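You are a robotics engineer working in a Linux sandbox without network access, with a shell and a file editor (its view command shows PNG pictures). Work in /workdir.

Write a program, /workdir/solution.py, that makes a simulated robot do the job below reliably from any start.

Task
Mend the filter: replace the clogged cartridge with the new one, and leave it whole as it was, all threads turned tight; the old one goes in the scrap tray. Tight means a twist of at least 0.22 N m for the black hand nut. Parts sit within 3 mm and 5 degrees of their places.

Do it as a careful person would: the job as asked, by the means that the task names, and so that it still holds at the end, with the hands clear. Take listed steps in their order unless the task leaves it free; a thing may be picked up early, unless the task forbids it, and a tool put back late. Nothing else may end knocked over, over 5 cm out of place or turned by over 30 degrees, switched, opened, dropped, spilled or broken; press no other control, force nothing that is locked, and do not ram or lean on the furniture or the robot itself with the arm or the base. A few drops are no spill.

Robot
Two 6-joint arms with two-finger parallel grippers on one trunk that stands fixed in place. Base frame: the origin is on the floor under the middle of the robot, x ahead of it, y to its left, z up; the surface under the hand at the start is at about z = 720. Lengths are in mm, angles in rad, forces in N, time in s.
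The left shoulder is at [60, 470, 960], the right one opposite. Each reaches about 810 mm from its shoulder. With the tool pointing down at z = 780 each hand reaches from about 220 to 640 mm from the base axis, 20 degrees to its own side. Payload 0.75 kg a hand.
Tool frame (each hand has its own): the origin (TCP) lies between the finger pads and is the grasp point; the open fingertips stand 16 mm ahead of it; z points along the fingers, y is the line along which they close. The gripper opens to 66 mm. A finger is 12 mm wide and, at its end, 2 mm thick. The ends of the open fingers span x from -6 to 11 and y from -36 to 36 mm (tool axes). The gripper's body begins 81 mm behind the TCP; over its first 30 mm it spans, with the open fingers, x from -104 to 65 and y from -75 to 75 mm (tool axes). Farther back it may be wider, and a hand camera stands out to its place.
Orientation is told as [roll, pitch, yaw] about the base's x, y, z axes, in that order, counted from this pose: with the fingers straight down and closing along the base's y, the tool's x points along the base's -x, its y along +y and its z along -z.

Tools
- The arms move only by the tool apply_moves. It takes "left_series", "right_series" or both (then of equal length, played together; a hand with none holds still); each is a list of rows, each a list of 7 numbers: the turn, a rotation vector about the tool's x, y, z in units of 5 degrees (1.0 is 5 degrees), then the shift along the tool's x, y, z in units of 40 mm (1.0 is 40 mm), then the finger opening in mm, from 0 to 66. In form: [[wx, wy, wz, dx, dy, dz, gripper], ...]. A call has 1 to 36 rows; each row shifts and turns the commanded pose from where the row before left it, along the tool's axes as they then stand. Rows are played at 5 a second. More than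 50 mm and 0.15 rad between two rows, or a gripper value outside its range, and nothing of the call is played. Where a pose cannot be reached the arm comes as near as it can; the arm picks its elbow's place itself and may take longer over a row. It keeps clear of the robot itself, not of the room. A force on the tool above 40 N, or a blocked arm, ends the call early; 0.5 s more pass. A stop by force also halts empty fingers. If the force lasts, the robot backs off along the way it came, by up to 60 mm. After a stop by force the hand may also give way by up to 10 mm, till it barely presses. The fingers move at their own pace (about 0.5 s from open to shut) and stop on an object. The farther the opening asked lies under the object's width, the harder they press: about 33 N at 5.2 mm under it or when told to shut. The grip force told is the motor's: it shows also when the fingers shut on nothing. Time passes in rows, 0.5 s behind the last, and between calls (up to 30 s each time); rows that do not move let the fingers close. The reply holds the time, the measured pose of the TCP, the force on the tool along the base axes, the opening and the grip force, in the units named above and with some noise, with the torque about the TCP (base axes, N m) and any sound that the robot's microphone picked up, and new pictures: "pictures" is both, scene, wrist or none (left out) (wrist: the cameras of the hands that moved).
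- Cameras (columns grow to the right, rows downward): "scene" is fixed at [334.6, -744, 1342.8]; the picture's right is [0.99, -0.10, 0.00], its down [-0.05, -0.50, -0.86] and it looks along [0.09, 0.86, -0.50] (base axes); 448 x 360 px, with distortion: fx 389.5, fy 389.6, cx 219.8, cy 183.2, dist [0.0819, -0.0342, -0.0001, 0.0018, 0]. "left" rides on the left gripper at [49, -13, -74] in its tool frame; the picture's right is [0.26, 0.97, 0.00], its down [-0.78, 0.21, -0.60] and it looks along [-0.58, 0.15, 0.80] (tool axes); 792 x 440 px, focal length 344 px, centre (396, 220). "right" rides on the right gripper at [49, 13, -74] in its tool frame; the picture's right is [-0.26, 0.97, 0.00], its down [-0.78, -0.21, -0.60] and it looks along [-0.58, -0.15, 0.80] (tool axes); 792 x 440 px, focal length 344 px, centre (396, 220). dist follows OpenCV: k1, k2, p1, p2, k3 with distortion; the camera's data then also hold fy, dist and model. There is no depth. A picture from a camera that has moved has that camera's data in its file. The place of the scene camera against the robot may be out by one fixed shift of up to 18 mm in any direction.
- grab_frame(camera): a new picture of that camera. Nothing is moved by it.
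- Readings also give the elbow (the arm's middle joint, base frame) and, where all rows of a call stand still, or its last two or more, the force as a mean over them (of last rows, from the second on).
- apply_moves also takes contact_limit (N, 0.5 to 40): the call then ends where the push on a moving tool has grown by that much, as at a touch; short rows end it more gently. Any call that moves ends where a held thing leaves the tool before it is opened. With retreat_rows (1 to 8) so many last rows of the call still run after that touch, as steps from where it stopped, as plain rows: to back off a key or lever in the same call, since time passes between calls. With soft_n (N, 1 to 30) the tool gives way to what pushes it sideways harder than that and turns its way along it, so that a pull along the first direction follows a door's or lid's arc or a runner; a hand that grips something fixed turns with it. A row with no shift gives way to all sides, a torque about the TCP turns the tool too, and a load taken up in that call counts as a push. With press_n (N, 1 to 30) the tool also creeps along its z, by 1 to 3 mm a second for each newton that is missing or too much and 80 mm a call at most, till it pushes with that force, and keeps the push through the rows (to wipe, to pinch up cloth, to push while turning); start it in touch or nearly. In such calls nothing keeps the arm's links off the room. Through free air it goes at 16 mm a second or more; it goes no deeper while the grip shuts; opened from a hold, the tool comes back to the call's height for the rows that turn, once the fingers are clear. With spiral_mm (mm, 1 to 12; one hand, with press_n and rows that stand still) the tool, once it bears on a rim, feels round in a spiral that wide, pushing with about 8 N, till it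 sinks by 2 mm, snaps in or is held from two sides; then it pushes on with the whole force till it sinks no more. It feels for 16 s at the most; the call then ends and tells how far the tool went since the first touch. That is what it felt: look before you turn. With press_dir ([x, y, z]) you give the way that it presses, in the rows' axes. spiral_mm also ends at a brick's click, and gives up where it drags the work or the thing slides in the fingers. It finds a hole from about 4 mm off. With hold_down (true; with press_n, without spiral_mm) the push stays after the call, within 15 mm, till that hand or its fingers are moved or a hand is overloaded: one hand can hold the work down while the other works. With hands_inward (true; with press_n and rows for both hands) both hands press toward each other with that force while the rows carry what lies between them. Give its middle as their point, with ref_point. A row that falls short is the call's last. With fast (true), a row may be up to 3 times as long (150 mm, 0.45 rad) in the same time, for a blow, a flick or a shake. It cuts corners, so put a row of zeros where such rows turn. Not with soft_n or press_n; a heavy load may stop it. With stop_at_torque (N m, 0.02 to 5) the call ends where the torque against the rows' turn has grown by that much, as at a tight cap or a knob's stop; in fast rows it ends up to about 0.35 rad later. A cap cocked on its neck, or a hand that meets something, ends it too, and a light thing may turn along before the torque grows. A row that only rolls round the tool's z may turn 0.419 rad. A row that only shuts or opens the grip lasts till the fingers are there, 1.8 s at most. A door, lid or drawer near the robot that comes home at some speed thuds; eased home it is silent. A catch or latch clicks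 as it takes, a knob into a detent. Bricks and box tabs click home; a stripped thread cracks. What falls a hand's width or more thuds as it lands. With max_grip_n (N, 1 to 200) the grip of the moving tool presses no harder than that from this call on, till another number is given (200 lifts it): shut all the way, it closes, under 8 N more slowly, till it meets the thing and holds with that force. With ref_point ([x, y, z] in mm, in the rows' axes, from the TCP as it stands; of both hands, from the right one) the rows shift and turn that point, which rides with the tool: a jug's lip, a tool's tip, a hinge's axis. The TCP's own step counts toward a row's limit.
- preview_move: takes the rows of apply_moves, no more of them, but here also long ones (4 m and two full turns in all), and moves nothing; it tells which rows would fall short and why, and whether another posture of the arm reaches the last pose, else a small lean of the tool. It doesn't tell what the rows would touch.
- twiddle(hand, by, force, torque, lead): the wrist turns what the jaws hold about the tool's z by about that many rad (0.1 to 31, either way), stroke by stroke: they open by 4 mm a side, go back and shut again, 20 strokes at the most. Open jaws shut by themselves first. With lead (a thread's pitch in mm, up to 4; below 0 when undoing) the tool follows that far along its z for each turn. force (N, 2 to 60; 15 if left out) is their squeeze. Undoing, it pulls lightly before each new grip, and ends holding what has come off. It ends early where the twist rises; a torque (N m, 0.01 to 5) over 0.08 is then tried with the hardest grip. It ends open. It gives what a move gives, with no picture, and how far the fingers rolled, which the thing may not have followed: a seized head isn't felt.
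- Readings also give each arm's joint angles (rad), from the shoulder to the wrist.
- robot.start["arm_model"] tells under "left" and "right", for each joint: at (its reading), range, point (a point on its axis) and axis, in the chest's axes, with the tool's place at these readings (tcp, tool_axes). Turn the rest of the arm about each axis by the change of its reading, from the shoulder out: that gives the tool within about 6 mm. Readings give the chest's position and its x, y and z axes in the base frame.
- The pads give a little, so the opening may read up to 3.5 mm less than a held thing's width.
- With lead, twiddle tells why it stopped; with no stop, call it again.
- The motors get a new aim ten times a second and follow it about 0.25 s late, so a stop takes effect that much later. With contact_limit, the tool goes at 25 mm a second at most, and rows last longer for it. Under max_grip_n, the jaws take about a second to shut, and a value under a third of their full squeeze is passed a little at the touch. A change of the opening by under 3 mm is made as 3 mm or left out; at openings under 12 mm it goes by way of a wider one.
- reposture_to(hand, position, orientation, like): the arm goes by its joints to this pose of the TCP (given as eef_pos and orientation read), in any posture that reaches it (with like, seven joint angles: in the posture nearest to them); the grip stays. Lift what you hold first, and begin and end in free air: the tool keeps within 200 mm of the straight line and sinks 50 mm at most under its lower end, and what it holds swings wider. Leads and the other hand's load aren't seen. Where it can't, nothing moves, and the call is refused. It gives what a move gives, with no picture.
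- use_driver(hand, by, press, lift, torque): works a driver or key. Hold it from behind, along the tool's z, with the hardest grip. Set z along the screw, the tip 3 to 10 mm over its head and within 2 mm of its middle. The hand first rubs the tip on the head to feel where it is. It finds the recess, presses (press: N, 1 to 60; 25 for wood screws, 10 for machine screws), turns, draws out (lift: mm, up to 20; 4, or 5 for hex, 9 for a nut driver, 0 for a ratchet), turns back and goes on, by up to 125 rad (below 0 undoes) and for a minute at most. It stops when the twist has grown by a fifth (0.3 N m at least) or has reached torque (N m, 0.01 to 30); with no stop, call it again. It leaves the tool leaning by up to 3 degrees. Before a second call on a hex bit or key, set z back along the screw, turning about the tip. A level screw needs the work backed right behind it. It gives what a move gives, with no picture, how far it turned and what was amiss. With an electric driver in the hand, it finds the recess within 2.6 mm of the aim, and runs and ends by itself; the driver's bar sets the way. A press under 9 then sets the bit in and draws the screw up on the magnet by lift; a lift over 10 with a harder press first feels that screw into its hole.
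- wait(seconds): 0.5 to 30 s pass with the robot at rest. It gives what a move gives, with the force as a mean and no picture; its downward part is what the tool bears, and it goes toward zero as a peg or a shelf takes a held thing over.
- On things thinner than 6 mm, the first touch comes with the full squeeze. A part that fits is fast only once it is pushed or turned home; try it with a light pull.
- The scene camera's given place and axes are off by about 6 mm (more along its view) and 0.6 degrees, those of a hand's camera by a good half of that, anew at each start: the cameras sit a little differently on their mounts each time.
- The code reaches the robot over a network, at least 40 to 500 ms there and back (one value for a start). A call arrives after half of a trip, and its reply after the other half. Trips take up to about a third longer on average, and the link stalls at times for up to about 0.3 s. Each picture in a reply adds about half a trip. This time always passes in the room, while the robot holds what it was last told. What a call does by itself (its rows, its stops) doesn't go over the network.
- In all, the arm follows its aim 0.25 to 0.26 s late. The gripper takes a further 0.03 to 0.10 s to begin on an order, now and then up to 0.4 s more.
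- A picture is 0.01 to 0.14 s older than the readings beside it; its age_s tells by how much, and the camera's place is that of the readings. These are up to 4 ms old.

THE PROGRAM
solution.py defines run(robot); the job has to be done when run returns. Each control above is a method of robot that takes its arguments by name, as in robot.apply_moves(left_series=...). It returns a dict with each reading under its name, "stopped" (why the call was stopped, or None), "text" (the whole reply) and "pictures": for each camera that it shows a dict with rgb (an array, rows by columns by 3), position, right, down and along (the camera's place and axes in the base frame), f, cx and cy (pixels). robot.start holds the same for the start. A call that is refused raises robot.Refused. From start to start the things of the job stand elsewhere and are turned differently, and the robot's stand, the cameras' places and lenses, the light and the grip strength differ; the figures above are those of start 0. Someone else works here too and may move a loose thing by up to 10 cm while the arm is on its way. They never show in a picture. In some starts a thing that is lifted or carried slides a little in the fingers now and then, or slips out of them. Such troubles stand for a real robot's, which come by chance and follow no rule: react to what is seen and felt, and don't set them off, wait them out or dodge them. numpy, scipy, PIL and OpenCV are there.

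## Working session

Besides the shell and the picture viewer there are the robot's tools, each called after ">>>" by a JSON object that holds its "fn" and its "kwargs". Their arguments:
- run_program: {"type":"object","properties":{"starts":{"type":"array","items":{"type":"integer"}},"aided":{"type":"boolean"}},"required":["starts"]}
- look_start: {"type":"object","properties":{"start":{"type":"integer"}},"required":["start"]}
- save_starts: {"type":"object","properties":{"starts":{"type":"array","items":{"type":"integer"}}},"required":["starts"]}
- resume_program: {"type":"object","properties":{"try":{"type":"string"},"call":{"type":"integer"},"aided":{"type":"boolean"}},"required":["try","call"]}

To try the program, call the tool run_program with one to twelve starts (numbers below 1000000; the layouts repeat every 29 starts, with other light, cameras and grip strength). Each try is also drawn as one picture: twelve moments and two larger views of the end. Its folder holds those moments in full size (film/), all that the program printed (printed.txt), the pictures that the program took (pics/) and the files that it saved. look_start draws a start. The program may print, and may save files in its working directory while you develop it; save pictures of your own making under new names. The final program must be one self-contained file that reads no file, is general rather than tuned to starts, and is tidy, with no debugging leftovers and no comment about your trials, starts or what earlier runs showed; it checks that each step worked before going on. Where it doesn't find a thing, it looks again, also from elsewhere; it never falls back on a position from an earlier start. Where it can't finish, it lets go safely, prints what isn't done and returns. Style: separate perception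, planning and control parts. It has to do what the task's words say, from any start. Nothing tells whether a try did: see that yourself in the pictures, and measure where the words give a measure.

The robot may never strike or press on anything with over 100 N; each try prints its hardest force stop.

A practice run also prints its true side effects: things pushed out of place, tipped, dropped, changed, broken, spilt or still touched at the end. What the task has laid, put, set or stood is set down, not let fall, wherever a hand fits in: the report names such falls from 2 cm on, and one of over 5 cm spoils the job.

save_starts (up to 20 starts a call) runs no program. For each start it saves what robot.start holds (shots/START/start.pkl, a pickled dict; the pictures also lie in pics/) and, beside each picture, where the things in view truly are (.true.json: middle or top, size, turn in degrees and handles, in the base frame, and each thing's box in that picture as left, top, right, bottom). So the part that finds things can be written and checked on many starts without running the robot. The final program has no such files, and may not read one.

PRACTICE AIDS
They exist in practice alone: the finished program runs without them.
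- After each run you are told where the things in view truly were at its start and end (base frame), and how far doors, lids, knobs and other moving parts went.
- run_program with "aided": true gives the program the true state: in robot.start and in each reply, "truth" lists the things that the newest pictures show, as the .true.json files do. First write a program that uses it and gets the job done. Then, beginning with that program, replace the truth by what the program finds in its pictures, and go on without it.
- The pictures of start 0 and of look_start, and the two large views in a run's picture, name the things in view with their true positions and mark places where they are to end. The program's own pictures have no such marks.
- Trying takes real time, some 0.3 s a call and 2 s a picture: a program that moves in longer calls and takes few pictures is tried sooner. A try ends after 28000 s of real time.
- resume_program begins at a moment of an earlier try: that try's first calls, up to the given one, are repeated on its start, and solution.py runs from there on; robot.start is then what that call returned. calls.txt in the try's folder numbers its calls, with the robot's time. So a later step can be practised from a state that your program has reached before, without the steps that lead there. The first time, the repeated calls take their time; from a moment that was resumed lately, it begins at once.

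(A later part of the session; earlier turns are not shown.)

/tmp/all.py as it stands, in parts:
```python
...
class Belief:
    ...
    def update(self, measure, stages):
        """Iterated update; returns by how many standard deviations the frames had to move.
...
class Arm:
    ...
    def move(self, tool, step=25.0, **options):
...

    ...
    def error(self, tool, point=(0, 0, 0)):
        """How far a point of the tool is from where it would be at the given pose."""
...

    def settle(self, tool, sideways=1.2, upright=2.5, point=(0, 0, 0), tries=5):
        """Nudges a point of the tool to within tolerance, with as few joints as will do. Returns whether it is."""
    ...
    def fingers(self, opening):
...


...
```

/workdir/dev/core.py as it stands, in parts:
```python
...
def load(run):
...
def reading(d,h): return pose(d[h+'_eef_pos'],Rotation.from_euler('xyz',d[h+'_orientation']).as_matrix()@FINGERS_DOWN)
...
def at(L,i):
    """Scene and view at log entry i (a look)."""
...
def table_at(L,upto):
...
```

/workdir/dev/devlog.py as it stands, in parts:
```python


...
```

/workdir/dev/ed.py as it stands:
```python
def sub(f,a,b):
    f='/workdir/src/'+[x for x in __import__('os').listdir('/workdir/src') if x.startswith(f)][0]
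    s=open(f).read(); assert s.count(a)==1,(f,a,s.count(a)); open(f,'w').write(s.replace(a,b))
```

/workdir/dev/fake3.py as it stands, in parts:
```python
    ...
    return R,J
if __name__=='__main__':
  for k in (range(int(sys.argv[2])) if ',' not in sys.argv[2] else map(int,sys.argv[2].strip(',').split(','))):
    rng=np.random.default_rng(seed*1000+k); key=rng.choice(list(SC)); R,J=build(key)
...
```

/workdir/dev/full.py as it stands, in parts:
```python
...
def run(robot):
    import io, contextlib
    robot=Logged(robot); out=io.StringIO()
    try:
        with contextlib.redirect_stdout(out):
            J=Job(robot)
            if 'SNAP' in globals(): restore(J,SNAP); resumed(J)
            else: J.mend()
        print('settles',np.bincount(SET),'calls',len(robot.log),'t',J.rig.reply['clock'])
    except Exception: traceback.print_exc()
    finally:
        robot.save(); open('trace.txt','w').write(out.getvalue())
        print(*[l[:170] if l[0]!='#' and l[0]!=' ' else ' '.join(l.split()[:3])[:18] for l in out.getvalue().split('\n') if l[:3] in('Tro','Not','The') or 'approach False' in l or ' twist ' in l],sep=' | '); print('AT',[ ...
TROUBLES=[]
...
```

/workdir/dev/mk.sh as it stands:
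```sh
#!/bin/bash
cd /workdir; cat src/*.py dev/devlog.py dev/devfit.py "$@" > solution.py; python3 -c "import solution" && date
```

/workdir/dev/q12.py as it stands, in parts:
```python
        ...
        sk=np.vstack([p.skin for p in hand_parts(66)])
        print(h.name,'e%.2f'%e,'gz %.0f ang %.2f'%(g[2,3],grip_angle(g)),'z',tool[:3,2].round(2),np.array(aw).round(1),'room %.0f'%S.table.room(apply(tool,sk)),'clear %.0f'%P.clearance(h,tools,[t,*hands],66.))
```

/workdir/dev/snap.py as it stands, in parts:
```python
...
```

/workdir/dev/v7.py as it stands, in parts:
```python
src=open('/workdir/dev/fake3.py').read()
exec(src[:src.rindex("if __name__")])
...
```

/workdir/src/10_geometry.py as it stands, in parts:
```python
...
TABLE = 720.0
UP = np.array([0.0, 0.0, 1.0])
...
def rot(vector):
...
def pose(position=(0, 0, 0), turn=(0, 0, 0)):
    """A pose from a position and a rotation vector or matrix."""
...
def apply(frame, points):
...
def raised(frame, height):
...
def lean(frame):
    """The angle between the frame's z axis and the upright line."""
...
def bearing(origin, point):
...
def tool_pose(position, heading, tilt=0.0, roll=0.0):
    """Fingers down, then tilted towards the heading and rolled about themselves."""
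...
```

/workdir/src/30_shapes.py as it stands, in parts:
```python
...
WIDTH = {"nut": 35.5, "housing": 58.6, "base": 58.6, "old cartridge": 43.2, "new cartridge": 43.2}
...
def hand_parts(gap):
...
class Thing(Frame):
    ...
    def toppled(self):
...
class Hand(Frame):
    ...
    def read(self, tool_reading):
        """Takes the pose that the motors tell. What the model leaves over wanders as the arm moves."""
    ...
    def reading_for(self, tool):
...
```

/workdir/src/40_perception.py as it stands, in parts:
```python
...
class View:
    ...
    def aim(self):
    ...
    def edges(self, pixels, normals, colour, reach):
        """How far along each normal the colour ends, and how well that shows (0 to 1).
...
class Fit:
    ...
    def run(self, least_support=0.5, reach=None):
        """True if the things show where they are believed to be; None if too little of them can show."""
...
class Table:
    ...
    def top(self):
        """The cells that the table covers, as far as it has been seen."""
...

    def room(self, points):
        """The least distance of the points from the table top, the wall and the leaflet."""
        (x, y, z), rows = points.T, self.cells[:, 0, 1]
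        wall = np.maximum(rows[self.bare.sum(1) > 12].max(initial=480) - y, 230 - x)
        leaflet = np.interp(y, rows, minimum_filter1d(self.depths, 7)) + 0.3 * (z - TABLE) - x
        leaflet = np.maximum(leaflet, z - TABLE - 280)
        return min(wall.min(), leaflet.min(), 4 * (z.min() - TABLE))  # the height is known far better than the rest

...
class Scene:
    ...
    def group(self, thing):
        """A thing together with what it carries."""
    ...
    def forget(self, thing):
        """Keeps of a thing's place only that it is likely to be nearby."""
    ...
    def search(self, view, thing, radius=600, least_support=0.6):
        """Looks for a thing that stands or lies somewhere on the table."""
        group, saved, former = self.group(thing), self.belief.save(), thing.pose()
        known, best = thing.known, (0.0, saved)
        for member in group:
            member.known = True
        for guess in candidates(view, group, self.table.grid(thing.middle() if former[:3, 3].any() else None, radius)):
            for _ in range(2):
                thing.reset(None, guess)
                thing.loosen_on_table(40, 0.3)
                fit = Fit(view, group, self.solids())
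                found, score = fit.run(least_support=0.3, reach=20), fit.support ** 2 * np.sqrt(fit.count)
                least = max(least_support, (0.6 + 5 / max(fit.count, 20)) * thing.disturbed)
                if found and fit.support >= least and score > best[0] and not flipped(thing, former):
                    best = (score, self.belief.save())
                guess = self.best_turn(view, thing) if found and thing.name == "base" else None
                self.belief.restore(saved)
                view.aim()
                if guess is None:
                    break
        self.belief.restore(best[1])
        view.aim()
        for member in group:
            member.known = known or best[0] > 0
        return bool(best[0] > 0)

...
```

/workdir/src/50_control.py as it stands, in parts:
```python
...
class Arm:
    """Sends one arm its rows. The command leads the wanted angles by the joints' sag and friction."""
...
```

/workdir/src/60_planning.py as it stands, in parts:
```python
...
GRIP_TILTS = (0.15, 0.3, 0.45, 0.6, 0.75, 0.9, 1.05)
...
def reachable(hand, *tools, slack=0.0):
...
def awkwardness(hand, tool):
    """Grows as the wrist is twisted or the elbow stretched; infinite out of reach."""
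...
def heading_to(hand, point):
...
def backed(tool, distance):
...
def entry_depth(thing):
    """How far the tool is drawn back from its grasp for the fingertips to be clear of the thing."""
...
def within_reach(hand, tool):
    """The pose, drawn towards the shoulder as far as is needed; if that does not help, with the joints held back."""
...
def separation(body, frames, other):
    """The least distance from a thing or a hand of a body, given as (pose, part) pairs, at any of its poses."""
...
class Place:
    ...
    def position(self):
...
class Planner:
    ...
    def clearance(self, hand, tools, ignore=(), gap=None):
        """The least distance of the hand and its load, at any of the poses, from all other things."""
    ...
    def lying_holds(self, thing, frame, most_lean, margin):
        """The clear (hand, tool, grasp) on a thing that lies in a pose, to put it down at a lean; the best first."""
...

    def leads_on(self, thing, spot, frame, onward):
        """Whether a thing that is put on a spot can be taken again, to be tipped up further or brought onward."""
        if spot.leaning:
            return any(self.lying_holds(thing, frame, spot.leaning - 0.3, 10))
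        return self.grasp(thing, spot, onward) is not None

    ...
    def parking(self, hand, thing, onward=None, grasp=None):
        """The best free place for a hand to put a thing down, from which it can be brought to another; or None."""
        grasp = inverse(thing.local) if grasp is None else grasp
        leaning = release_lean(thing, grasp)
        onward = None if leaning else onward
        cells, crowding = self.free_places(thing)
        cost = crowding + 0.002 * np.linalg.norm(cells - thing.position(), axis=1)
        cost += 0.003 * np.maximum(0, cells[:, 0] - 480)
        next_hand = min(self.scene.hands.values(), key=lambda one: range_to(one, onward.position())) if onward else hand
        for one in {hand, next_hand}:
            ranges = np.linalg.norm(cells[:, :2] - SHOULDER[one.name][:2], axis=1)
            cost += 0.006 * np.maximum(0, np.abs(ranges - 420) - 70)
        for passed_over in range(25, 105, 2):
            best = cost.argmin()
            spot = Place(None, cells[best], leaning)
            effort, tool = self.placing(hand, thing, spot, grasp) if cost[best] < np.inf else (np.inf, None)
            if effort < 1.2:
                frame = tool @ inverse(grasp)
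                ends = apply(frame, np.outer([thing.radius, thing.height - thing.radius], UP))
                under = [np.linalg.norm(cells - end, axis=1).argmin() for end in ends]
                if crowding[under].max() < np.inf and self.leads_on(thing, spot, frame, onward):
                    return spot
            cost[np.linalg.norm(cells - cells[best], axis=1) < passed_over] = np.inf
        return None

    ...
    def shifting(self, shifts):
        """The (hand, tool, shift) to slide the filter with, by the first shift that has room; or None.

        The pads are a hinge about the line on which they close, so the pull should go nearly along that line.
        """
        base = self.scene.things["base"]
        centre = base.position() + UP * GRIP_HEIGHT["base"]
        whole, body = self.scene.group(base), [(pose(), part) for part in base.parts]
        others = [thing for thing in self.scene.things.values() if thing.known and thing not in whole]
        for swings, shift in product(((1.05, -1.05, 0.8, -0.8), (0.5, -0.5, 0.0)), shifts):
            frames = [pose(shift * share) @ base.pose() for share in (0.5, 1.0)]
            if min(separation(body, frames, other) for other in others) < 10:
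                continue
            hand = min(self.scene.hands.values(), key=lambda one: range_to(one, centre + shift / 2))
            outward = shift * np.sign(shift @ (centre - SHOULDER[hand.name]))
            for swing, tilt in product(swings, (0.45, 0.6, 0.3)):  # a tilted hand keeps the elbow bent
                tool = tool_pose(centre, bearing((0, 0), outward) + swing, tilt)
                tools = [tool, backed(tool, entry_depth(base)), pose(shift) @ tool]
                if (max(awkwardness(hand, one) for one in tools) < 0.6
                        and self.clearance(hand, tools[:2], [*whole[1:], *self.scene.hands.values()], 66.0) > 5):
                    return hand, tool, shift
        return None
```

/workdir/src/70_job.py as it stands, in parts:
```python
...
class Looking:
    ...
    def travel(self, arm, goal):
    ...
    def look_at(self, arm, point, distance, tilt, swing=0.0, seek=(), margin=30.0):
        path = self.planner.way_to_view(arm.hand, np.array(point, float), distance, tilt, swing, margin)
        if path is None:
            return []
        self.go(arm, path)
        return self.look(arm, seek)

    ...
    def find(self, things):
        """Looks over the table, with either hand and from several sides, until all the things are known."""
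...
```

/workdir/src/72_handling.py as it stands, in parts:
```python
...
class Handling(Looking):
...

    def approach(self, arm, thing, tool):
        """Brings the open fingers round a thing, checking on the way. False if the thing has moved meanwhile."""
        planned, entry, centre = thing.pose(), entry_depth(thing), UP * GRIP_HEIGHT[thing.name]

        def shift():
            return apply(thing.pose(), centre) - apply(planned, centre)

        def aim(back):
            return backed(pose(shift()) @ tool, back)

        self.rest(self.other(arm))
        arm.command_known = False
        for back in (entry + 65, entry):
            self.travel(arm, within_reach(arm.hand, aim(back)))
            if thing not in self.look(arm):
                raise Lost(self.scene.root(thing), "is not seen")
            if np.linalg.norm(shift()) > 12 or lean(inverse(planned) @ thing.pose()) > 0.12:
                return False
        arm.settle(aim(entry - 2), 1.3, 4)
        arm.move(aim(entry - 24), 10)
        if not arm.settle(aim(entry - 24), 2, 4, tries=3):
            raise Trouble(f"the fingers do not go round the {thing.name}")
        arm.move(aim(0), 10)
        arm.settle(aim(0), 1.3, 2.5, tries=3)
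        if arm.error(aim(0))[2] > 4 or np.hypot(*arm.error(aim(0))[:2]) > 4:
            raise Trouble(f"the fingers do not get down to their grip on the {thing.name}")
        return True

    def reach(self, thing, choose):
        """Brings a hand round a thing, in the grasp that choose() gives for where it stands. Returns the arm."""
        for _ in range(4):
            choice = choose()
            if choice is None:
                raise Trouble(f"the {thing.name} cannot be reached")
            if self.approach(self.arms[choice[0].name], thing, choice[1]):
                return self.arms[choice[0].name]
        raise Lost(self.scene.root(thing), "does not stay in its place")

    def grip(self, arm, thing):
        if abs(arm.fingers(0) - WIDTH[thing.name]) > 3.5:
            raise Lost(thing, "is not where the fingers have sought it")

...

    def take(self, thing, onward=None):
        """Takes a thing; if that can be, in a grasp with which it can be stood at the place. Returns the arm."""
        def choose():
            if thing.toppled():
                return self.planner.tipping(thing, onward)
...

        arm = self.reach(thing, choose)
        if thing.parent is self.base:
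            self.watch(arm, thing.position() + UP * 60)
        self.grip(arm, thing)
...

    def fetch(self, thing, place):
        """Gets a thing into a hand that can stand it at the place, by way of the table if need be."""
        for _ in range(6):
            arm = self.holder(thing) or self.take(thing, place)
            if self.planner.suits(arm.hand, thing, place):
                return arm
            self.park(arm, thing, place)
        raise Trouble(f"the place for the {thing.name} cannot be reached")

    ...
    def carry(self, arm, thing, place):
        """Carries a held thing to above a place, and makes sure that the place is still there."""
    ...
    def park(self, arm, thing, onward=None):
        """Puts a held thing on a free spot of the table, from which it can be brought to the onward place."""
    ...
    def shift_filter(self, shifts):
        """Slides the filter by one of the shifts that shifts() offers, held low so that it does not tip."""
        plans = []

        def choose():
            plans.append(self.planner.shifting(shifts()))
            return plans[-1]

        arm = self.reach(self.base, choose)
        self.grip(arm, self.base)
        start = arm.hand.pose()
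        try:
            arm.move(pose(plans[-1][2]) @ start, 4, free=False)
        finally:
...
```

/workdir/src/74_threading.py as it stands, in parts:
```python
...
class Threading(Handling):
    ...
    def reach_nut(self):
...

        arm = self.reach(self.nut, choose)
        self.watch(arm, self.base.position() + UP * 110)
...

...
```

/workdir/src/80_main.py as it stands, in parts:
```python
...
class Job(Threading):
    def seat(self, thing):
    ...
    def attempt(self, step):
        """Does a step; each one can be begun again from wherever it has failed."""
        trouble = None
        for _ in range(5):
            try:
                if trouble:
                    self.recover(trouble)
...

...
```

```bash
cd /workdir; export OMP_NUM_THREADS=1; cat > dev/q13.py <<'EOF'
exec(open('/workdir/dev/core.py').read())
import re
for f in sorted(glob.glob('/workdir/runs/0[234]*/log.pkl')):
    try: L=pickle.load(open(f,'rb'))
    except Exception: continue
    for i,(nm,kw,d) in enumerate(L):
        st=d.get('stopped') or ''
        if nm=='apply_moves' and st and 'torque' not in st and 'twist' not in st:
            h=[k for k in kw if k.endswith('_series')][0][:-7]; R=np.array(kw[h+'_series']); row=int(re.search(r'row (\d+)',st).group(1))
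            j=i-1
            while h+'_eef_pos' not in L[j][2]: j-=1
            T=reading(L[j][2],h); v=T[:3,:3]@R[max(row-3,0),3:6]*200
            print(f.split('/')[3][:14],i,'gap %.0f'%L[j][2][h+'_finger_gap'],'from',T[:3,3].round(),'at',np.array(d[h+'_eef_pos']).round(),'row %d/%d'%(row,len(R)),'v',v.round(),st[-70:], [l for l in d['text'].split('\n') if 'sound' in l])
EOF
python3 dev/q13.py | cut -c1-260
```

```text
023_start73 36 gap 35 from [530. 109. 895.] at [522. 116. 886.] row 6/14 v [-18.  13.   4.] s are from after the stop); the commanded pose is now the measured one []
024_start63 40 gap 36 from [524. 119. 894.] at [519. 124. 890.] row 6/7 v [-14.  10.  10.] s are from after the stop); the commanded pose is now the measured one []
024_start63 59 gap 36 from [518. 126. 896.] at [514. 129. 890.] row 6/6 v [-15.  11.  12.] s are from after the stop); the commanded pose is now the measured one []
031_start1025 247 gap 59 from [529. 381. 813.] at [527. 380. 858.] row 7/7 v [0. 0. 0.] e held thing left the tool; the commanded pose is now the measured one []
032_start1025 193 gap 59 from [388.  86. 881.] at [387.  86. 912.] row 3/10 v [ 5. -5. 98.] e held thing left the tool; the commanded pose is now the measured one []
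034_start10 294 gap 59 from [392.  83. 864.] at [392.  86. 884.] row 4/4 v [0. 0. 0.] e held thing left the tool; the commanded pose is now the measured one []
035_start1029 247 gap 59 from [ 415. -471.  815.] at [ 417. -470.  863.] row 6/6 v [0. 0. 0.] e held thing left the tool; the commanded pose is now the measured one []
035_start1033 191 gap 43 from [433.  63. 867.] at [432.  63. 931.] row 5/10 v [-0. -1. 71.] e held thing left the tool; the commanded pose is now the measured one []
035_start1042 142 gap 58 from [ 453. -112.  878.] at [ 453. -113.  947.] row 5/10 v [-0. -0. 75.] e held thing left the tool; the commanded pose is now the measured one []
040_start2004 273 gap 58 from [ 580. -146.  856.] at [ 578. -146.  962.] row 6/21 v [ -1.   0. 110.] e held thing left the tool; the commanded pose is now the measured one []
040_start2005 256 gap 58 from [370. 382. 860.] at [ 381.  332. 1003.] row 9/23 v [  30. -119.  -43.] e held thing left the tool; the commanded pose is now the measured one []
041_start3002 250 gap 42 from [ 502. -284.  780.] at [ 479. -241.  928.] row 11/28 v [-28.  40.  34.] e held thing left the tool; the commanded pose is now the measured one []
041_start3004 291 gap 58 from [ 519. -273.  854.] at [ 518. -273.  989.] row 7/10 v [ -0.  -0. 109.] e held thing left the tool; the commanded pose is now the measured one []
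041_start3005 238 gap 43 from [ 408. -250.  748.] at [ 406. -251.  791.] row 6/7 v [-0. -2. 56.] e held thing left the tool; the commanded pose is now the measured one []
041_start3008 282 gap 43 from [552. 483. 952.] at [549. 482. 840.] row 6/8 v [  -4.   10. -123.] hand): the arm was blocked; the commanded pose is now the measured one []
041_start3008 290 gap 43 from [551. 483. 953.] at [549. 483. 876.] row 5/8 v [   7.   14. -116.] hand): the arm was blocked; the commanded pose is now the measured one []
041_start3008 296 gap 43 from [549. 482. 951.] at [552. 482. 959.] row 6/7 v [ -11.    5. -196.] hand): the arm was blocked; the commanded pose is now the measured one []
041_start3008 301 gap 43 from [552. 482. 959.] at [553. 482. 968.] row 5/7 v [   1.   56. -113.] hand): the arm was blocked; the commanded pose is now the measured one []
041_start3008 306 gap 43 from [552. 483. 954.] at [550. 483. 840.] row 7/8 v [  -1.   11. -123.] hand): the arm was blocked; the commanded pose is now the measured one []
```

```bash
cd /workdir; export OMP_NUM_THREADS=1; cat > dev/q14.py <<'EOF'
import sys
src=open('/workdir/dev/fake3.py').read(); a=src.index("if __name__=='__main__':\n  for k")
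exec(src[:a])
_r=Planner.route
def route(s,hand,goal):
    r=_r(s,hand,goal)
    if r is None and sys._getframe(1).f_code.co_name!='way_to_view':
        sk=np.vstack([p.skin for p in hand_parts(66)])
        print('   noroute',sys._getframe(2).f_code.co_name,'start',hand.position(),'%.0f'%s.clearance(hand,[hand.pose()]),'goal',goal[:3,3],goal[:3,2],'%.0f'%s.clearance(hand,[goal]),'room %.0f'%s.scene.table.room(apply(goal,sk)),reachable(hand,goal),hand.reading_for(hand.pose()),hand.reading_for(goal),'wall',s.scene.table.cells[:,0,1][s.scene.table.bare.sum(1)>12].max())
    return r
Planner.route=route
exec(src[a:])
EOF
python3 dev/q14.py 1 2,17 | cut -c1-330; python3 dev/q14.py 2 21, | cut -c1-330
```

```text
   noroute approach start [471.8 484.7 779.1] 20 goal [521.9 516.9 827.7] [-0.4 -0.2 -0.9] 2 room 2 True [-0.1  0.4  2.1  0.8  0.4  1.8] [ 0.2  0.8  1.1 -0.2  1.6 -0.4] wall 680.0
2 5 nut 1.6 [559. 495.] h121 sep 91 FAIL the left hand has no free way nut l0.15 ->(470,484,l1.0,t0.42) cpu 1
   noroute approach start [404.9 400.6 783.6] 23 goal [434.5 438.6 836. ] [-0.1 -0.1 -1. ] -1 room -1 True [-0.5  0.4  2.2  1.1  0.7 -2.4] [-0.   0.4  1.9 -0.1  1.  -0.8] wall 580.0
17 11 nut 3.1 [356. 452.] h24 sep 209 FAIL the left hand has no free way nut l0.75 ->(412,409,l1.7,t0.64) cpu 1
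bad 2
   noroute approach start [ 409.9 -560.   808. ] 36 goal [ 477.  -615.6  849.6] [-0.3  0.4 -0.9] -1 room -1 True [-0.3  0.3  2.  -0.   0.8  0. ] [-0.4  0.8  1.2  0.2  1.7 -0.2] wall 550.0
21 1 new 1.6 [ 550. -119.] h174 sep 0 FAIL the right hand has no free way new r0.30 ->(362,-545,l1.6,t0.00) cpu 2
bad 1
```

```bash
cd /workdir; export OMP_NUM_THREADS=1; cat > /tmp/e.py <<'EOF'
exec(open('/workdir/dev/ed.py').read())
sub('60','''    def leads_on(self, thing, spot, frame, onward):''','''    def has_way(self, thing, shift):
        """Whether a thing can slide so far over the table, past the other things."""
        body, ignore = [(pose(), part) for part in thing.parts], self.scene.group(thing)
        frames = [pose(shift * share) @ thing.pose() for share in np.linspace(0.2, 1, 5)]
        return all(separation(body, frames, other) > min(10, separation(body, [thing.pose()], other) - 2)
                   for other in self.scene.things.values() if other.known and other not in ignore)

    def pushing(self, thing, shift):
        """The easiest (hand, tool, shift) to push a toppled thing with the tips of the shut fingers; or None."""
        hands, way, options = list(self.scene.hands.values()), shift / np.linalg.norm(shift), []
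        body, middle = [(pose(), part) for part in hand_parts(0.0)], thing.middle()
        for hand, swing, tilt, high in product(hands, (0, 0.6, -0.6), GRIP_TILTS, (0.8, 1.1, 1.4)):
            tip = np.r_[middle[:2], TABLE + high * (middle[2] - TABLE)]
            tool = backed(tool_pose(tip, heading_to(hand, tip) + swing, tilt), 16)
            if reachable(hand, tool):
                drawn_back = (pose(-way * back) @ tool for back in range(12, 150, 3))
                tool = next((one for one in drawn_back if separation(body, [one], thing) > 3), tool)
                tools = [tool, backed(tool, entry_depth(thing)), pose(shift) @ tool]
                overhang = max(0.0, -tool[:3, 2] @ way)  # it would wedge the thing against the table
                options.append((max(awkwardness(hand, one) for one in tools) + 2 * overhang + high, hand, tools))
        for cost, hand, tools in sorted(options, key=lambda option: option[0]):
            if (cost < np.inf and self.clearance(hand, tools, [thing, *hands], 1.0) > 0
                    and self.clearance(hand, tools[1:2], hands, 66.0) > 3):
                return hand, tools[0], shift
        return None

    def nudging(self, thing):
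        """The (hand, tool, shift) to push a toppled thing with, along or across itself, to where it can be taken."""
        frame, heading = thing.pose(), bearing((0, 0), thing.pose()[:3, 2])
        for distance, quarter in product((40, 80, 130), range(4)):
            shift = rot(UP * (heading + quarter * np.pi / 2)) @ [distance, 0, 0]
            if (self.scene.table.inland(thing.middle() + shift) > 60 and self.has_way(thing, shift)
                    and any(self.lying_holds(thing, pose(shift) @ frame, lean(frame) + 0.3, 10))):
                plan = self.pushing(thing, shift)
                if plan:
                    return plan
        return None

    def leads_on(self, thing, spot, frame, onward):''')
sub('60','''        whole, body = self.scene.group(base), [(pose(), part) for part in base.parts]
        others = [thing for thing in self.scene.things.values() if thing.known and thing not in whole]
        for swings, shift in product(((1.05, -1.05, 0.8, -0.8), (0.5, -0.5, 0.0)), shifts):
            frames = [pose(shift * share) @ base.pose() for share in (0.5, 1.0)]
            if min(separation(body, frames, other) for other in others) < 10:
                continue
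''','''        whole, shifts = self.scene.group(base), [shift for shift in shifts if self.has_way(base, shift)]
        for swings, shift in product(((1.05, -1.05, 0.8, -0.8), (0.5, -0.5, 0.0)), shifts):
''')
sub('40','''    def room(self, points):''','''    def inland(self, point):
        """How far a point lies within the table's edges."""
        cell = (point[:2] - self.cells[0, 0, :2]) / 10
        return 10 * cv2.pointPolygonTest(cv2.convexHull(cv2.findNonZero(self.top())), tuple(map(float, cell)), True)

    def room(self, points):''')
sub('72','''    def approach(self, arm, thing, tool):
        """Brings the open fingers round a thing, checking on the way. False if the thing has moved meanwhile."""''','''    def approach(self, arm, thing, tool, opening):
        """Brings the fingers to a thing, checking on the way. False if the thing has moved meanwhile."""''')
sub('72','''        for back in (entry + 65, entry):
            self.travel(''','''        for back in (entry + 65, entry):
            if back > entry and self.planner.clearance(arm.hand, [within_reach(arm.hand, aim(back))]) < 8:
                continue
            self.travel(''')
sub('72','''        arm.settle(aim(entry - 2), 1.3, 4)
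''','''        if opening != arm.opening:
            arm.fingers(opening)
        arm.settle(aim(entry - 2), 1.3, 4)
''')
sub('72','''    def reach(self, thing, choose):''','''    def reach(self, thing, choose, opening=66.0):''')
sub('72','''thing, choice[1]):''','''thing, choice[1], opening):''')
sub('40','''                found, score = fit.run(least_support=0.3, reach=20), fit.support ** 2 * np.sqrt(fit.count)
''','''                found = fit.run(least_support=0.3, reach=20)
                jump = np.linalg.norm(thing.position() - former[:3, 3]) * known
                score = fit.support ** 2 * np.sqrt(fit.count) / (1 + jump / 400)
''')
sub('72','''        if abs(arm.fingers(0) - WIDTH[thing.name]) > 3.5:''','''        if abs(arm.fingers(0) - WIDTH[thing.name]) > (6 if thing.toppled() else 3.5):''')
EOF
python3 /tmp/e.py; cat > dev/q15.py <<'EOF'
exec(open('/workdir/dev/core.py').read())
L=load('041_start3004'); i=301
S,v=at(L,i); S.table=table_at(L,i+1); P=Planner(S); t=S.things['housing']; t0=time.time()
r=P.nudging(t); print(r and (r[0].name,r[1][:3,3],r[1][:3,2].round(2).tolist(),r[2],r[0].reading_for(r[1])),time.time()-t0)
EOF
python3 dev/q15.py
```

```text
('right', array([ 614.2, -140.5,  766.2]), [0.32, 0.71, -0.62], array([-37.9, -12.7,   0. ]), array([ 0.4,  1. ,  1.2,  1.3,  0.6, -1.8])) 0.6020791530609131
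```

```bash
cd /workdir; export OMP_NUM_THREADS=1; cat > /tmp/e.py <<'EOF'
exec(open('/workdir/dev/ed.py').read())
sub('60','''            tool = backed(tool_pose(tip, heading_to(hand, tip) + swing, tilt), 16)
            if reachable(hand, tool):
                drawn_back = (pose(-way * back) @ tool for back in range(12, 150, 3))
                tool = next((one for one in drawn_back if separation(body, [one], thing) > 3), tool)
                tools = [tool, backed(tool, entry_depth(thing)), pose(shift) @ tool]
''','''            amid = backed(tool_pose(tip, heading_to(hand, tip) + swing, tilt), 16)
            behind = (pose(-way * back) @ amid for back in range(15, 90, 3) if reachable(hand, amid))
            for tool in islice((one for one in behind if separation(body, [one], thing) > 3), 1):
                tools = [tool, backed(tool, entry_depth(thing)), pose(shift) @ tool]
''')
EOF
python3 /tmp/e.py; python3 dev/q15.py; cat >> dev/q15.py <<'EOF'
way=np.array([-.95,-.32,0]); hand=S.hands['right']; body=[(pose(), part) for part in hand_parts(0.0)]; middle=t.middle(); hands=list(S.hands.values())
for swing,tilt,high in product((0,.6,-.6),GRIP_TILTS,(.8,1.1,1.4,1.7)):
    tip = np.r_[middle[:2], TABLE + high * (middle[2] - TABLE)]
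    amid = backed(tool_pose(tip, heading_to(hand, tip) + swing, tilt), 16)
    for back in range(15,90,3):
        one=pose(-way*back)@amid
        if separation(body,[one],t)>3:
            if reachable(hand,one): print(swing,tilt,high,back,'aw %.1f'%awkwardness(hand,one),'cl %.0f %.0f %.0f'%(P.clearance(hand,[one],[t,*hands],1.),P.clearance(hand,[backed(one,54)],[t,*hands],1.),P.clearance(hand,[backed(one,54)],hands,66.)))
            break
EOF
python3 dev/q15.py
```

```text
None 2.0451762676239014
None 2.1412620544433594
0 0.6 1.7 42 aw 0.2 cl -14 26 22
0 0.75 1.4 57 aw 0.0 cl -23 29 12
0 0.75 1.7 45 aw 0.0 cl -7 40 18
```

```bash
cd /workdir; export OMP_NUM_THREADS=1; cat > /tmp/e.py <<'EOF'
exec(open('/workdir/dev/ed.py').read())
s=open('/workdir/src/60_planning.py').read()
a=s.index("    def pushing(self"); b=s.index("    def leads_on(self")
s=s[:a]+'''    def stroking(self, thing, way):
        """The easiest (hand, tool, stroke) to push a toppled thing along with the tips of the shut fingers; or None.

        The tips rise to the thing's top as they go, so that it rolls under them and does not jam.
        """
        hands, body, options = list(self.scene.hands.values()), [(pose(), part) for part in hand_parts(0.0)], []
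        middle = thing.middle()
        for hand, swing, tilt, depth in product(hands, (0, 0.5, -0.5), GRIP_TILTS, (1.0, 0.7, 0.4)):
            rise = depth * (middle[2] - TABLE)
            tip = middle + UP * (middle[2] - TABLE - rise)
            amid = backed(tool_pose(tip, heading_to(hand, tip) + swing, tilt), 16)
            behind = (pose(-way * back) @ amid for back in range(12, 90, 3) if reachable(hand, amid))
            for tool in islice((one for one in behind if separation(body, [one], thing) > 0), 1):
                tools = [tool, backed(tool, entry_depth(thing)), pose(way * 80 + UP * (rise + 3)) @ tool]
                cost = max(awkwardness(hand, one) for one in tools) + 2 * max(0.0, -tool[:3, 2] @ way) - depth
                options.append((cost, hand, tools))
        for cost, hand, tools in sorted(options, key=lambda option: option[0]):
            if (cost < np.inf and self.clearance(hand, tools, [thing, *hands], 1.0) > -2
                    and self.clearance(hand, tools[1:2], hands, 66.0) > 3):
                return hand, tools[0], tools[2][:3, 3] - tools[0][:3, 3]
        return None

    def nudging(self, thing):
        """A stroke, across a toppled thing or along it, towards the nearest place where it can be taken; or None."""
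        frame, heading = thing.pose(), bearing((0, 0), thing.pose()[:3, 2])
        for distance, quarter in product((40, 80, 130), (1, 3, 0, 2)):
            way = rot(UP * (heading + quarter * np.pi / 2))[:, 0]
            if (self.scene.table.inland(thing.middle() + way * distance) > 60 and self.has_way(thing, way * distance)
                    and any(self.lying_holds(thing, pose(way * distance) @ frame, lean(frame) + 0.3, 10))):
                plan = self.stroking(thing, way)
                if plan:
                    return plan
        return None

'''+s[b:]
open('/workdir/src/60_planning.py','w').write(s)
sub('40','''minimum_filter1d(self.depths, 7)) + 0.3''','''minimum_filter1d(self.depths, 7)) + 8 + 0.3''')
sub('72','''    def reach(self, thing, choose, opening=66.0):
        """Brings a hand round a thing, in the grasp that choose() gives for where it stands. Returns the arm."""''','''    def reach(self, thing, choose, opening=66.0):
        """Brings a hand to a thing, as choose() plans it for where it stands. Returns the arm and the plan."""''')
sub('72','''                return self.arms[choice[0].name]
''','''                return self.arms[choice[0].name], choice
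''')
sub('72','''        arm = self.reach(thing, choose)
        if thing.parent is self.base:''','''        for _ in range(6):
            if not thing.toppled() or choose():
                break
            self.nudge(thing)
        arm, _ = self.reach(thing, choose)
        if thing.parent is self.base:''')
sub('72','''    def take(self, thing, onward=None):''','''    def nudge(self, thing):
        """Pushes a toppled thing some way out of a place where it cannot be taken, and finds it again."""
        arm, (_, _, stroke) = self.reach(thing, lambda: self.planner.nudging(thing), opening=0.0)
        arm.move(pose(stroke) @ arm.hand.pose(), 6, free=False)
        thing.local = pose(stroke * [0.5, 0.5, 0]) @ thing.local
        arm.move(within_reach(arm.hand, raised(arm.hand.pose(), 50)))
        arm.fingers(66)
        self.scene.forget(thing)
        self.find([thing])

    def take(self, thing, onward=None):''')
sub('72','''        plans = []

        def choose():
            plans.append(self.planner.shifting(shifts()))
            return plans[-1]

        arm = self.reach(self.base, choose)
''','''        arm, (_, _, shift) = self.reach(self.base, lambda: self.planner.shifting(shifts()))
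''')
sub('72','pose(plans[-1][2]) @ start','pose(shift) @ start')
sub('74','arm = self.reach(self.nut, choose)','arm, _ = self.reach(self.nut, choose)')
EOF
python3 /tmp/e.py; head -4 dev/q15.py > /tmp/q.py;  python3 /tmp/q.py; python3 dev/snap.py 041_start3004 301; sed -n 297,303p runs/041_start3004/calls.txt;  cat > dev/exp.py <<'EOF'
def tr(J,word):
    for k in range(len(J.rig.robot.log)-1,0,-1):
        for t in J.rig.robot.log[k][2].get('truth') or []:
            if word in t['name'] and 'centre' in t: return '%s t%s'%(t['centre'],t.get('tilt'))
_nu=Handling.nudge
def _nudge(s,t):
    try: _nu(s,t)
    finally: print('The nudge #%d est'%len(s.rig.robot.log),t.middle(),'true',tr(s,'housing'))
Handling.nudge=_nudge
def resumed(J):
    J.first_turn=J.base.pose()[:3,:3]; J.needed=[J.base,J.housing,J.nut,J.new]
    try: J.attempt(J.fit_housing)
    except Trouble as e: print('Not',e)
EOF
dev/mk.sh dev/snapdata.py dev/full.py dev/exp.py
```

```text
None 2.035471200942993
297 603.8 s grab_frame
298 610.7 s apply_moves
299 610.9 s grab_frame
300 617.8 s apply_moves
301 618.0 s grab_frame
302 620.9 s reposture_to
303 622.0 s apply_moves
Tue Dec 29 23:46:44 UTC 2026
```

```bash
cd /workdir; export OMP_NUM_THREADS=1; head -3 dev/q15.py > /tmp/q.py; cat >> /tmp/q.py <<'EOF'
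frame, heading = t.pose(), bearing((0, 0), t.pose()[:3, 2])
for distance, quarter in product((40, 80, 130), (1, 3, 0, 2)):
    way = rot(UP * (heading + quarter * np.pi / 2))[:, 0]
    print(distance,way.round(2).tolist(),S.table.inland(t.middle() + way * distance),P.has_way(t, way * distance),any(P.lying_holds(t, pose(way * distance) @ frame, lean(frame) + 0.3, 10)))
way=np.array([-.95,-.32,0]); hand=S.hands['right']; body=[(pose(), part) for part in hand_parts(0.0)]; middle=t.middle(); hands=list(S.hands.values())
for swing,tilt,depth in product((0,.5,-.5),GRIP_TILTS,(1,.7,.4)):
    rise = depth * (middle[2] - TABLE); tip = middle + UP * (middle[2] - TABLE - rise)
    amid = backed(tool_pose(tip, heading_to(hand, tip) + swing, tilt), 16)
    for back in range(12,90,3):
        one=pose(-way*back)@amid
        if separation(body,[one],t)>0:
            if reachable(hand,one): print(swing,tilt,depth,back,'aw %.1f'%awkwardness(hand,one),'cl %.0f %.0f %.0f'%(P.clearance(hand,[one],[t,*hands],1.),P.clearance(hand,[backed(one,54)],[t,*hands],1.),P.clearance(hand,[backed(one,54)],hands,66.)),reachable(hand,amid))
            break
EOF
python3 /tmp/q.py
```

```text
40 [-0.95, -0.32, 0.0] 208.55873107910156 True True
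40 [0.95, 0.32, 0.0] 132.7261734008789 True False
40 [-0.32, 0.95, 0.0] 183.3843994140625 True False
40 [0.32, -0.95, 0.0] 157.90050506591797 True False
80 [-0.95, -0.32, 0.0] 246.47499084472656 True True
80 [0.95, 0.32, 0.0] 94.8099136352539 True False
80 [-0.32, 0.95, 0.0] 196.12632751464844 True False
80 [0.32, -0.95, 0.0] 145.15857696533203 True False
130 [-0.95, -0.32, 0.0] 286.1296844482422 False True
130 [0.95, 0.32, 0.0] 47.414588928222656 True False
130 [-0.32, 0.95, 0.0] 212.05371856689453 True False
130 [0.32, -0.95, 0.0] 129.2311859130859 True False
0 0.6 0.4 39 aw 0.1 cl -4 36 18 True
0 0.75 0.7 54 aw 0.0 cl -13 38 12 False
0 0.75 0.4 45 aw 0.0 cl 1 39 17 False
```

```bash
cd /workdir; export OMP_NUM_THREADS=1; cat > /tmp/e.py <<'EOF'
exec(open('/workdir/dev/ed.py').read())
s=open('/workdir/src/60_planning.py').read()
a=s.index("    def stroking(self"); b=s.index("    def nudging(self")
s=s[:a]+'''    def stroking(self, thing, way):
        """The easiest (hand, tool, end) to push a toppled thing along with the tips of the shut fingers; or None.

        The tips rise to the thing's top as they go, so that it rolls under them and does not jam.
        """
        hands, body, options = list(self.scene.hands.values()), [(pose(), part) for part in hand_parts(0.0)], []
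        half = thing.middle()[2] - TABLE
        for hand, swing, tilt, share in product(hands, (0, 0.5, -0.5), GRIP_TILTS[:5], (0.0, 0.35, 0.7)):
            heading = heading_to(hand, thing.middle()) + swing
            amid = backed(tool_pose(thing.middle() + UP * half * share, heading, tilt), 16)
            behind = (pose(-way * back) @ amid for back in range(12, 90, 3))
            tool = next((one for one in behind if separation(body, [one], thing) > 0), None)
            if tool is not None:
                tip = apply(tool, UP * 16) + way * 80 + UP * (half * (1 - share) + 3)
                tools = [tool, backed(tool, entry_depth(thing)), backed(tool_pose(tip, heading, 0.75 * tilt), 16)]
                overhang = max(0.0, -tool[:3, 2] @ way)
                options.append((max(awkwardness(hand, one) for one in tools) + 2 * overhang + share, hand, tools))
        for cost, hand, tools in sorted(options, key=lambda option: option[0]):
            if (cost < np.inf and self.clearance(hand, tools, [thing, *hands], 1.0) > -4
                    and self.clearance(hand, tools[1:2], hands, 66.0) > 3):
                return hand, tools[0], tools[2]
        return None

'''+s[b:]
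open('/workdir/src/60_planning.py','w').write(s)
sub('72','''        arm, (_, _, stroke) = self.reach(thing, lambda: self.planner.nudging(thing), opening=0.0)
        arm.move(pose(stroke) @ arm.hand.pose(), 6, free=False)
        thing.local = pose(stroke * [0.5, 0.5, 0]) @ thing.local
''','''        arm, (_, start, end) = self.reach(thing, lambda: self.planner.nudging(thing), opening=0.0)
        arm.move(pose(arm.error(start)) @ end, 6, free=False)
        thing.local = pose((end - start)[:3, 3] * [0.5, 0.5, 0]) @ thing.local
''')
EOF
python3 /tmp/e.py; head -4 dev/q15.py > /tmp/q.py;  python3 /tmp/q.py; dev/mk.sh dev/snapdata.py dev/full.py dev/exp.py
```

```text
('right', array([ 645.8, -122.3,  777.2]), [0.48, 0.29, -0.83], array([[  -0.8,   -0.5,    0.4,  571.7],
       [  -0.5,    0.9,    0.2, -146.7],
       [  -0.4,    0. ,   -0.9,  789.2],
       [   0. ,    0. ,    0. ,    1. ]]), array([ 0.5,  1.1,  0.9, -0. ,  0.6, -0. ])) 0.7629320621490479
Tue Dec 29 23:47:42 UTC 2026
```

>>> {"fn": "resume_program", "kwargs": {"try": "041_start3004", "call": 300, "aided": true}}

```text
start 3004: the program ran to its end; ended at 944 s after 157 calls; force stops 0; side effects: none; picture: runs/043_start3004/film.png
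truly, at the start (base frame, mm): water filter base middle [401.0, -185.0, 797.0], turned -116.0 degrees; new cartridge middle [536.0, -413.0, 770.0], turned 149.0 degrees; clear filter housing middle [412.0, -143.0, 805.0], turned -116.0 degrees; black hand nut middle [412.0, -143.0, 877.0], turned -116.0 degrees; clogged cartridge middle [412.0, -143.0, 804.0], turned -116.0 degrees; filter scrap top [510.0, 140.0, 724.0], turned -87.0 degrees; scrap tray middle [510.0, 140.0, 737.0], turned -87.0 degrees
truly, at the end (base frame, mm): water filter base middle [405.0, -182.0, 797.0], turned -110.0 degrees; new cartridge middle [411.0, -138.0, 804.0], turned -170.0 degrees; clear filter housing middle [412.0, -138.0, 805.0], turned -37.0 degrees; black hand nut middle [380.0, -410.0, 733.0], turned -109.0 degrees; clogged cartridge middle [513.0, 142.0, 774.0], turned -164.0 degrees; filter scrap top [510.0, 140.0, 724.0], turned -87.0 degrees; scrap tray middle [510.0, 140.0, 737.0], turned -87.0 degrees; leaflet middle [730.0, 4.0, 853.0], turned -82.0 degrees
settles [14  4  1  1  1] calls 158 t 942.9
The nudge #20 est [ 524.6 -145.7  747.5] true [521.0, -149.0, 750.0] t90 | Trouble: the housing has slipped out of the fingers | Trouble: the housing has slipped out of the fingers
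AT ['#50', '#71']
```

```bash
cd /workdir; python3 dev/tr2.py 043_start3004 3 100 housing | grep -v "reposture\|n4 g66" | cut -c1-150
```

```text
3 look r T [615 -131 750.] y-162 t90 est [618.6 -128.4 746.7] l89 h109
5 r n6 g66 pos [616 -141 823.] tilt 0.58 F [-13 -7 -1.] gap 66.0 
6 look r T [615 -131 750.] y-162 t90 est [618.6 -128.5 747 ] l89 h109
7 r n2 g0 pos [617 -140 824.] tilt 0.59 F [3 1 -0.] gap 0.0 
8 r n4 g0 pos [616 -140 823.] tilt 0.58 F [-10 -6 -1.] gap 0.0 
9 r n6 g0 pos [626 -134 804.] tilt 0.58 F [-8 -4 -1.] gap 0.0 
10 r n7 g0 pos [642 -124 779.] tilt 0.58 F [-12 -7 0.] gap 0.0 
11 r n17 g0 pos [566 -150 786.] tilt 0.43 F [10 6 -5.] gap 0.0 
12 r n5 g0 pos [564 -151 831.] tilt 0.42 F [5 2 -4.] gap 0.0 
13 r n2 g66 pos [565 -151 831.] tilt 0.42 F [-2 -3 -0.] gap 66.0 
14 r n15 g66 pos [409 -201 1079.] tilt 0.04 F [8 6 4.] gap 66.0 
15 look r T [521 -149 750.] y7 t90 est [526 -145.1 745.4] l94 h96
16 r n12 g66 pos [477 -256 963.] tilt 0.02 F [3 1 1.] gap 66.0 
17 look r T [521 -149 750.] y7 t90 est [524.9 -144.9 747.1] l93 h97
18 r n20 g66 pos [415 -100 964.] tilt 0.06 F [-3 -4 -3.] gap 66.0 
19 look r T [521 -149 750.] y7 t90 est [524.6 -145.7 747.5] l93 h97
21 r n26 g66 pos [521 -150 868.] tilt 0.03 F [-13 -10 -2.] gap 66.0 
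22 look r T [521 -149 750.] y7 t90 est [524.2 -145.7 747.8] l93 h97
23 r n6 g66 pos [523 -150 804.] tilt 0.03 F [-10 -7 -1.] gap 66.0 
24 look r T [521 -149 750.] y7 t90 est [524 -145.7 748.5] l92 h97
25 r n6 g66 pos [522 -151 782.] tilt 0.03 F [-13 -8 -0.] gap 66.0 
26 r n7 g66 pos [522 -151 750.] tilt 0.03 F [-13 -10 0.] gap 66.0 
27 r n2 g0 pos [522 -151 751.] tilt 0.03 F [-12 -8 0.] gap 57.2 
28 r n6 g0 pos [522 -150 790.] tilt 0.03 F [16 12 -4.] gap 57.2 
29 look r T [520 -150 789.] y7 t90 est [522.8 -146.1 789.2] l92 h97 grasp [-0.7 -0.3 58.4] z [-6 -8 0.]
30 r n29 g0 pos [525 -364 918.] tilt 0.02 F [4 0 -0.] gap 57.2 
31 look r T [524 -364 917.] y-78 t88 est [530.3 -361.3 917.8] l90 h10 grasp [-0.7 -0.4 58.6] z [-6 -8 0.]
32 r n8 g0 pos [526 -362 795.] tilt 0.02 F [5 2 0.] gap 57.2 
33 look r T [526 -362 794.] y-78 t88 est [531.9 -359.4 794 ] l90 h10 grasp [-0.7 -0.4 58.6] z [-6 -8 0.]
34 r n7 g0 pos [525 -362 757.] tilt 0.02 F [-6 -2 -2.] gap 57.2 
35 r n4 g0 pos [524 -362 753.] tilt 0.01 F [-6 -0 0.] gap 57.2 
36 r n4 g0 pos [526 -361 751.] tilt 0.01 F [-12 -2 3.] gap 57.0 
37 r n6 g0 pos [527 -361 751.] tilt 0.02 F [6 1 -2.] gap 57.0 
38 r n1 g0 pos [527 -361 751.] tilt 0.02 F [8 1 -0.] gap 57.0 
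39 r n2 g66 pos [527 -361 751.] tilt 0.02 F [-5 0 -0.] gap 66.0 
40 r n7 g66 pos [524 -362 806.] tilt 0.02 F [4 1 -4.] gap 66.0 
41 look r T [527 -363 750.] y-80 t90 est [533.8 -360.4 747.6] l92 h9
43 r n6 g66 pos [530 -364 867.] tilt 0.03 F [-2 -1 -2.] gap 66.0 
44 look r T [527 -363 750.] y-80 t90 est [533.1 -360.5 747.7] l92 h10
45 r n6 g66 pos [529 -364 803.] tilt 0.02 F [-5 -2 -1.] gap 66.0 
46 look r T [527 -363 750.] y-80 t90 est [533.2 -360.5 748 ] l91 h10
47 r n6 g66 pos [530 -364 780.] tilt 0.02 F [0 -1 -2.] gap 66.0 
48 r n7 g66 pos [530 -363 751.] tilt 0.02 F [11 3 -1.] gap 66.0 
49 r n2 g0 pos [530 -364 752.] tilt 0.02 F [-3 -1 0.] gap 58.0 
50 r n6 g0 pos [530 -364 796.] tilt 0.03 F [-3 -2 -1.] gap 0.0 stopped in row 5 (right hand):
52 l n2 g66 pos [273 322 1064.] tilt 0.22 F [-0 1 -3.] gap 66.0 
54 r n2 g66 pos [530 -364 796.] tilt 0.03 F [-3 -0 -1.] gap 66.0 
55 r n8 g66 pos [529 -364 865.] tilt 0.03 F [8 2 -0.] gap 66.0 
56 r n15 g66 pos [347 -364 1082.] tilt 0.04 F [-1 -2 -0.] gap 66.0 
57 look r T [518 -392 750.] y98 t90 est [524.8 -388.9 746.9] l93 h8
58 r n13 g66 pos [432 -471 961.] tilt 0.03 F [-1 0 -2.] gap 66.0 
59 look r T [518 -392 750.] y98 t90 est [524.5 -388.3 747.1] l93 h8
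60 r n21 g66 pos [444 -305 963.] tilt 0.06 F [-3 -1 -1.] gap 66.0 
61 look r T [518 -392 750.] y98 t90 est [524.5 -388.8 746.9] l93 h8
63 r n12 g66 pos [577 -385 866.] tilt 0.31 F [-25 -4 -2.] gap 66.0 
64 look r T [518 -392 750.] y98 t90 est [522.2 -389.2 748.6] l91 h8
65 r n6 g66 pos [568 -387 805.] tilt 0.32 F [-20 -4 0.] gap 66.0 
66 look r T [518 -392 750.] y98 t90 est [522.2 -389.1 749 ] l91 h8
68 r n6 g66 pos [559 -388 778.] tilt 0.32 F [-10 -1 -2.] gap 66.0 
69 r n6 g66 pos [552 -389 752.] tilt 0.31 F [-11 -1 0.] gap 66.0 
70 r n2 g0 pos [552 -389 752.] tilt 0.31 F [-7 -1 -0.] gap 57.4 
71 r n6 g0 pos [552 -389 797.] tilt 0.31 F [-7 -1 3.] gap 0.0 stopped in row 6 (right hand):
73 l n2 g66 pos [273 322 1065.] tilt 0.22 F [-1 2 -4.] gap 66.0 
75 r n2 g66 pos [553 -389 799.] tilt 0.31 F [-16 -2 -0.] gap 66.0 
76 r n8 g66 pos [574 -385 864.] tilt 0.31 F [3 1 1.] gap 66.0 
77 r n16 g66 pos [340 -381 1081.] tilt 0.05 F [2 1 2.] gap 66.0 
78 look r T [522 -392 750.] y97 t90 est [528.6 -389.6 747.2] l92 h7
79 r n13 g66 pos [435 -472 961.] tilt 0.03 F [-1 -0 -2.] gap 66.0 
80 look r T [522 -392 750.] y97 t90 est [528.2 -389.1 747.4] l93 h8
81 r n21 g66 pos [448 -304 962.] tilt 0.06 F [5 2 2.] gap 66.0 
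82 look r T [522 -392 750.] y97 t90 est [528.2 -389.5 747.3] l93 h8
84 r n12 g66 pos [582 -386 867.] tilt 0.31 F [-27 -4 -2.] gap 66.0 
85 look r T [522 -392 750.] y97 t90 est [526.4 -389.8 748.8] l91 h8
87 r n6 g66 pos [573 -387 806.] tilt 0.32 F [-21 -4 1.] gap 66.0 
88 look r T [522 -392 750.] y97 t90 est [526.5 -389.9 748.9] l91 h8
90 r n6 g66 pos [563 -389 776.] tilt 0.32 F [-10 -1 -3.] gap 66.0 
92 r n6 g66 pos [558 -389 753.] tilt 0.31 F [-1 0 0.] gap 66.0 
96 r n2 g0 pos [556 -389 753.] tilt 0.32 F [8 1 0.] gap 57.8 
97 r n6 g0 pos [554 -389 793.] tilt 0.33 F [16 2 -5.] gap 57.8 
98 look r T [520 -393 789.] y99 t90 est [525.2 -390.3 788 ] l91 h7 grasp [-2.3 1.3 90.8] z [9 -3 -3.]
99 r n26 g0 pos [507 -498 984.] tilt 1.30 F [-10 -4 -2.] gap 57.8 
```

```bash
cd /workdir; export OMP_NUM_THREADS=1; cat > /tmp/e.py <<'EOF'
exec(open('/workdir/dev/ed.py').read())
sub('60','''            cost += 0.006 * np.maximum(0, np.abs(ranges - 420) - 70)
''','''            cost += 0.006 * np.maximum(0, np.maximum(350 - ranges, ranges - (410 if leaning else 490)))
''')
sub('80','''        for _ in range(5):
            try:
                if trouble:''','''        for _ in range(8):
            try:
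                if trouble:''')
EOF
python3 /tmp/e.py; cat > dev/inject3.py <<'EOF'
# dev only: drop one part again and again, tilted and moving, and let the job's own recovery fetch it
NAME='housing'; WORD='housing'; N=3; ST={}
def tr(rig,word):
    for k in range(len(rig.robot.log)-1,0,-1):
        for t in rig.robot.log[k][2].get('truth') or []:
            if word in t['name'] and 'centre' in t: return '%s t%s'%([int(x) for x in t['centre']],t.get('tilt'))
_li=Handling.lift
def _lift(s,arm,thing):
    ST['left']=None
    if thing.name==NAME and ST['armed']: ST['left']=ST['rng'].uniform(190,350) if thing.parent is s.base else ST['rng'].uniform(70,260)
    return _li(s,arm,thing)
Handling.lift=_lift
_fo=Arm.follow
def _follow(s,path,**k):
    t=s.rig.scene.load(s.hand)
    if t and ST.get('left'):
        p=s.hand.position()
        for i,T in enumerate(path):
            ST['left']-=np.linalg.norm(T[:3,3]-p); p=T[:3,3]
            if ST['left']<=0:
                ST['left']=None; ST['armed']=False; a=ST['rng'].uniform(0,6.28); T2=T@pose(turn=np.array([np.cos(a),np.sin(a),0])*.22)
                over=np.hypot(*(T[:3,3]-s.rig.scene.things['base'].position())[:2])<70
                _fo(s,path[:i+1]+([T2] if reachable(s.hand,T2) and not over else []),**k); print('The DROP',t.position().round().astype(int).tolist(),'#%d'%len(s.rig.robot.log))
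                s.fingers(min(66,WIDTH[t.name]+7)); s.fingers(0); return
    return _fo(s,path,**k)
Arm.follow=_follow
_rc=Job.recover
def _rec2(s,t):
    _rc(s,t)
    if isinstance(t,Lost) and t.thing.name==NAME:
        e=t.thing.middle().round().astype(int).tolist(); print('The found',e,'t%d'%np.degrees(lean(t.thing.pose())),'true',tr(s.rig,WORD))
Job.recover=_rec2
_nu=Handling.nudge
def _nudge(s,t):
    try: _nu(s,t)
    finally: print('The nudge #%d'%len(s.rig.robot.log),tr(s.rig,WORD))
Handling.nudge=_nudge
def mend(J):
    ST.update(armed=False,rng=np.random.default_rng(int(abs(J.rig.robot.start['left_eef_pos'][0])*10+abs(J.rig.robot.start['right_eef_pos'][1])*1000)))
    try:
        for step in (J.calibrate,J.survey,J.remove_nut): J.attempt(step)
        ST['armed']=True; J.attempt(J.remove_housing)
        for k in range(N-1):
            ST['armed']=True
            def again():
                a=J.fetch(J.housing,J.seat(J.housing))
                if ST['armed']: J.carry(a,J.housing,J.seat(J.housing))
                J.park(a,J.housing,J.seat(J.housing))
            J.attempt(again); print('The ok')
    except Trouble as e: print('Not',e)
Job.mend=mend
EOF
sed -i "s/if l\[:3\] in('Tro','Not','The') or 'approach False' in l or ' twist ' in l\]/if (l[:3] in('Tro','Not','The') or ' twist ' in l) and not ('slipped' in l and 'NAME' in globals())]/" dev/full.py; dev/mk.sh dev/full.py dev/inject3.py; cp -r src bak/src_1229m
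```

```text
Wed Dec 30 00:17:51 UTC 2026
```

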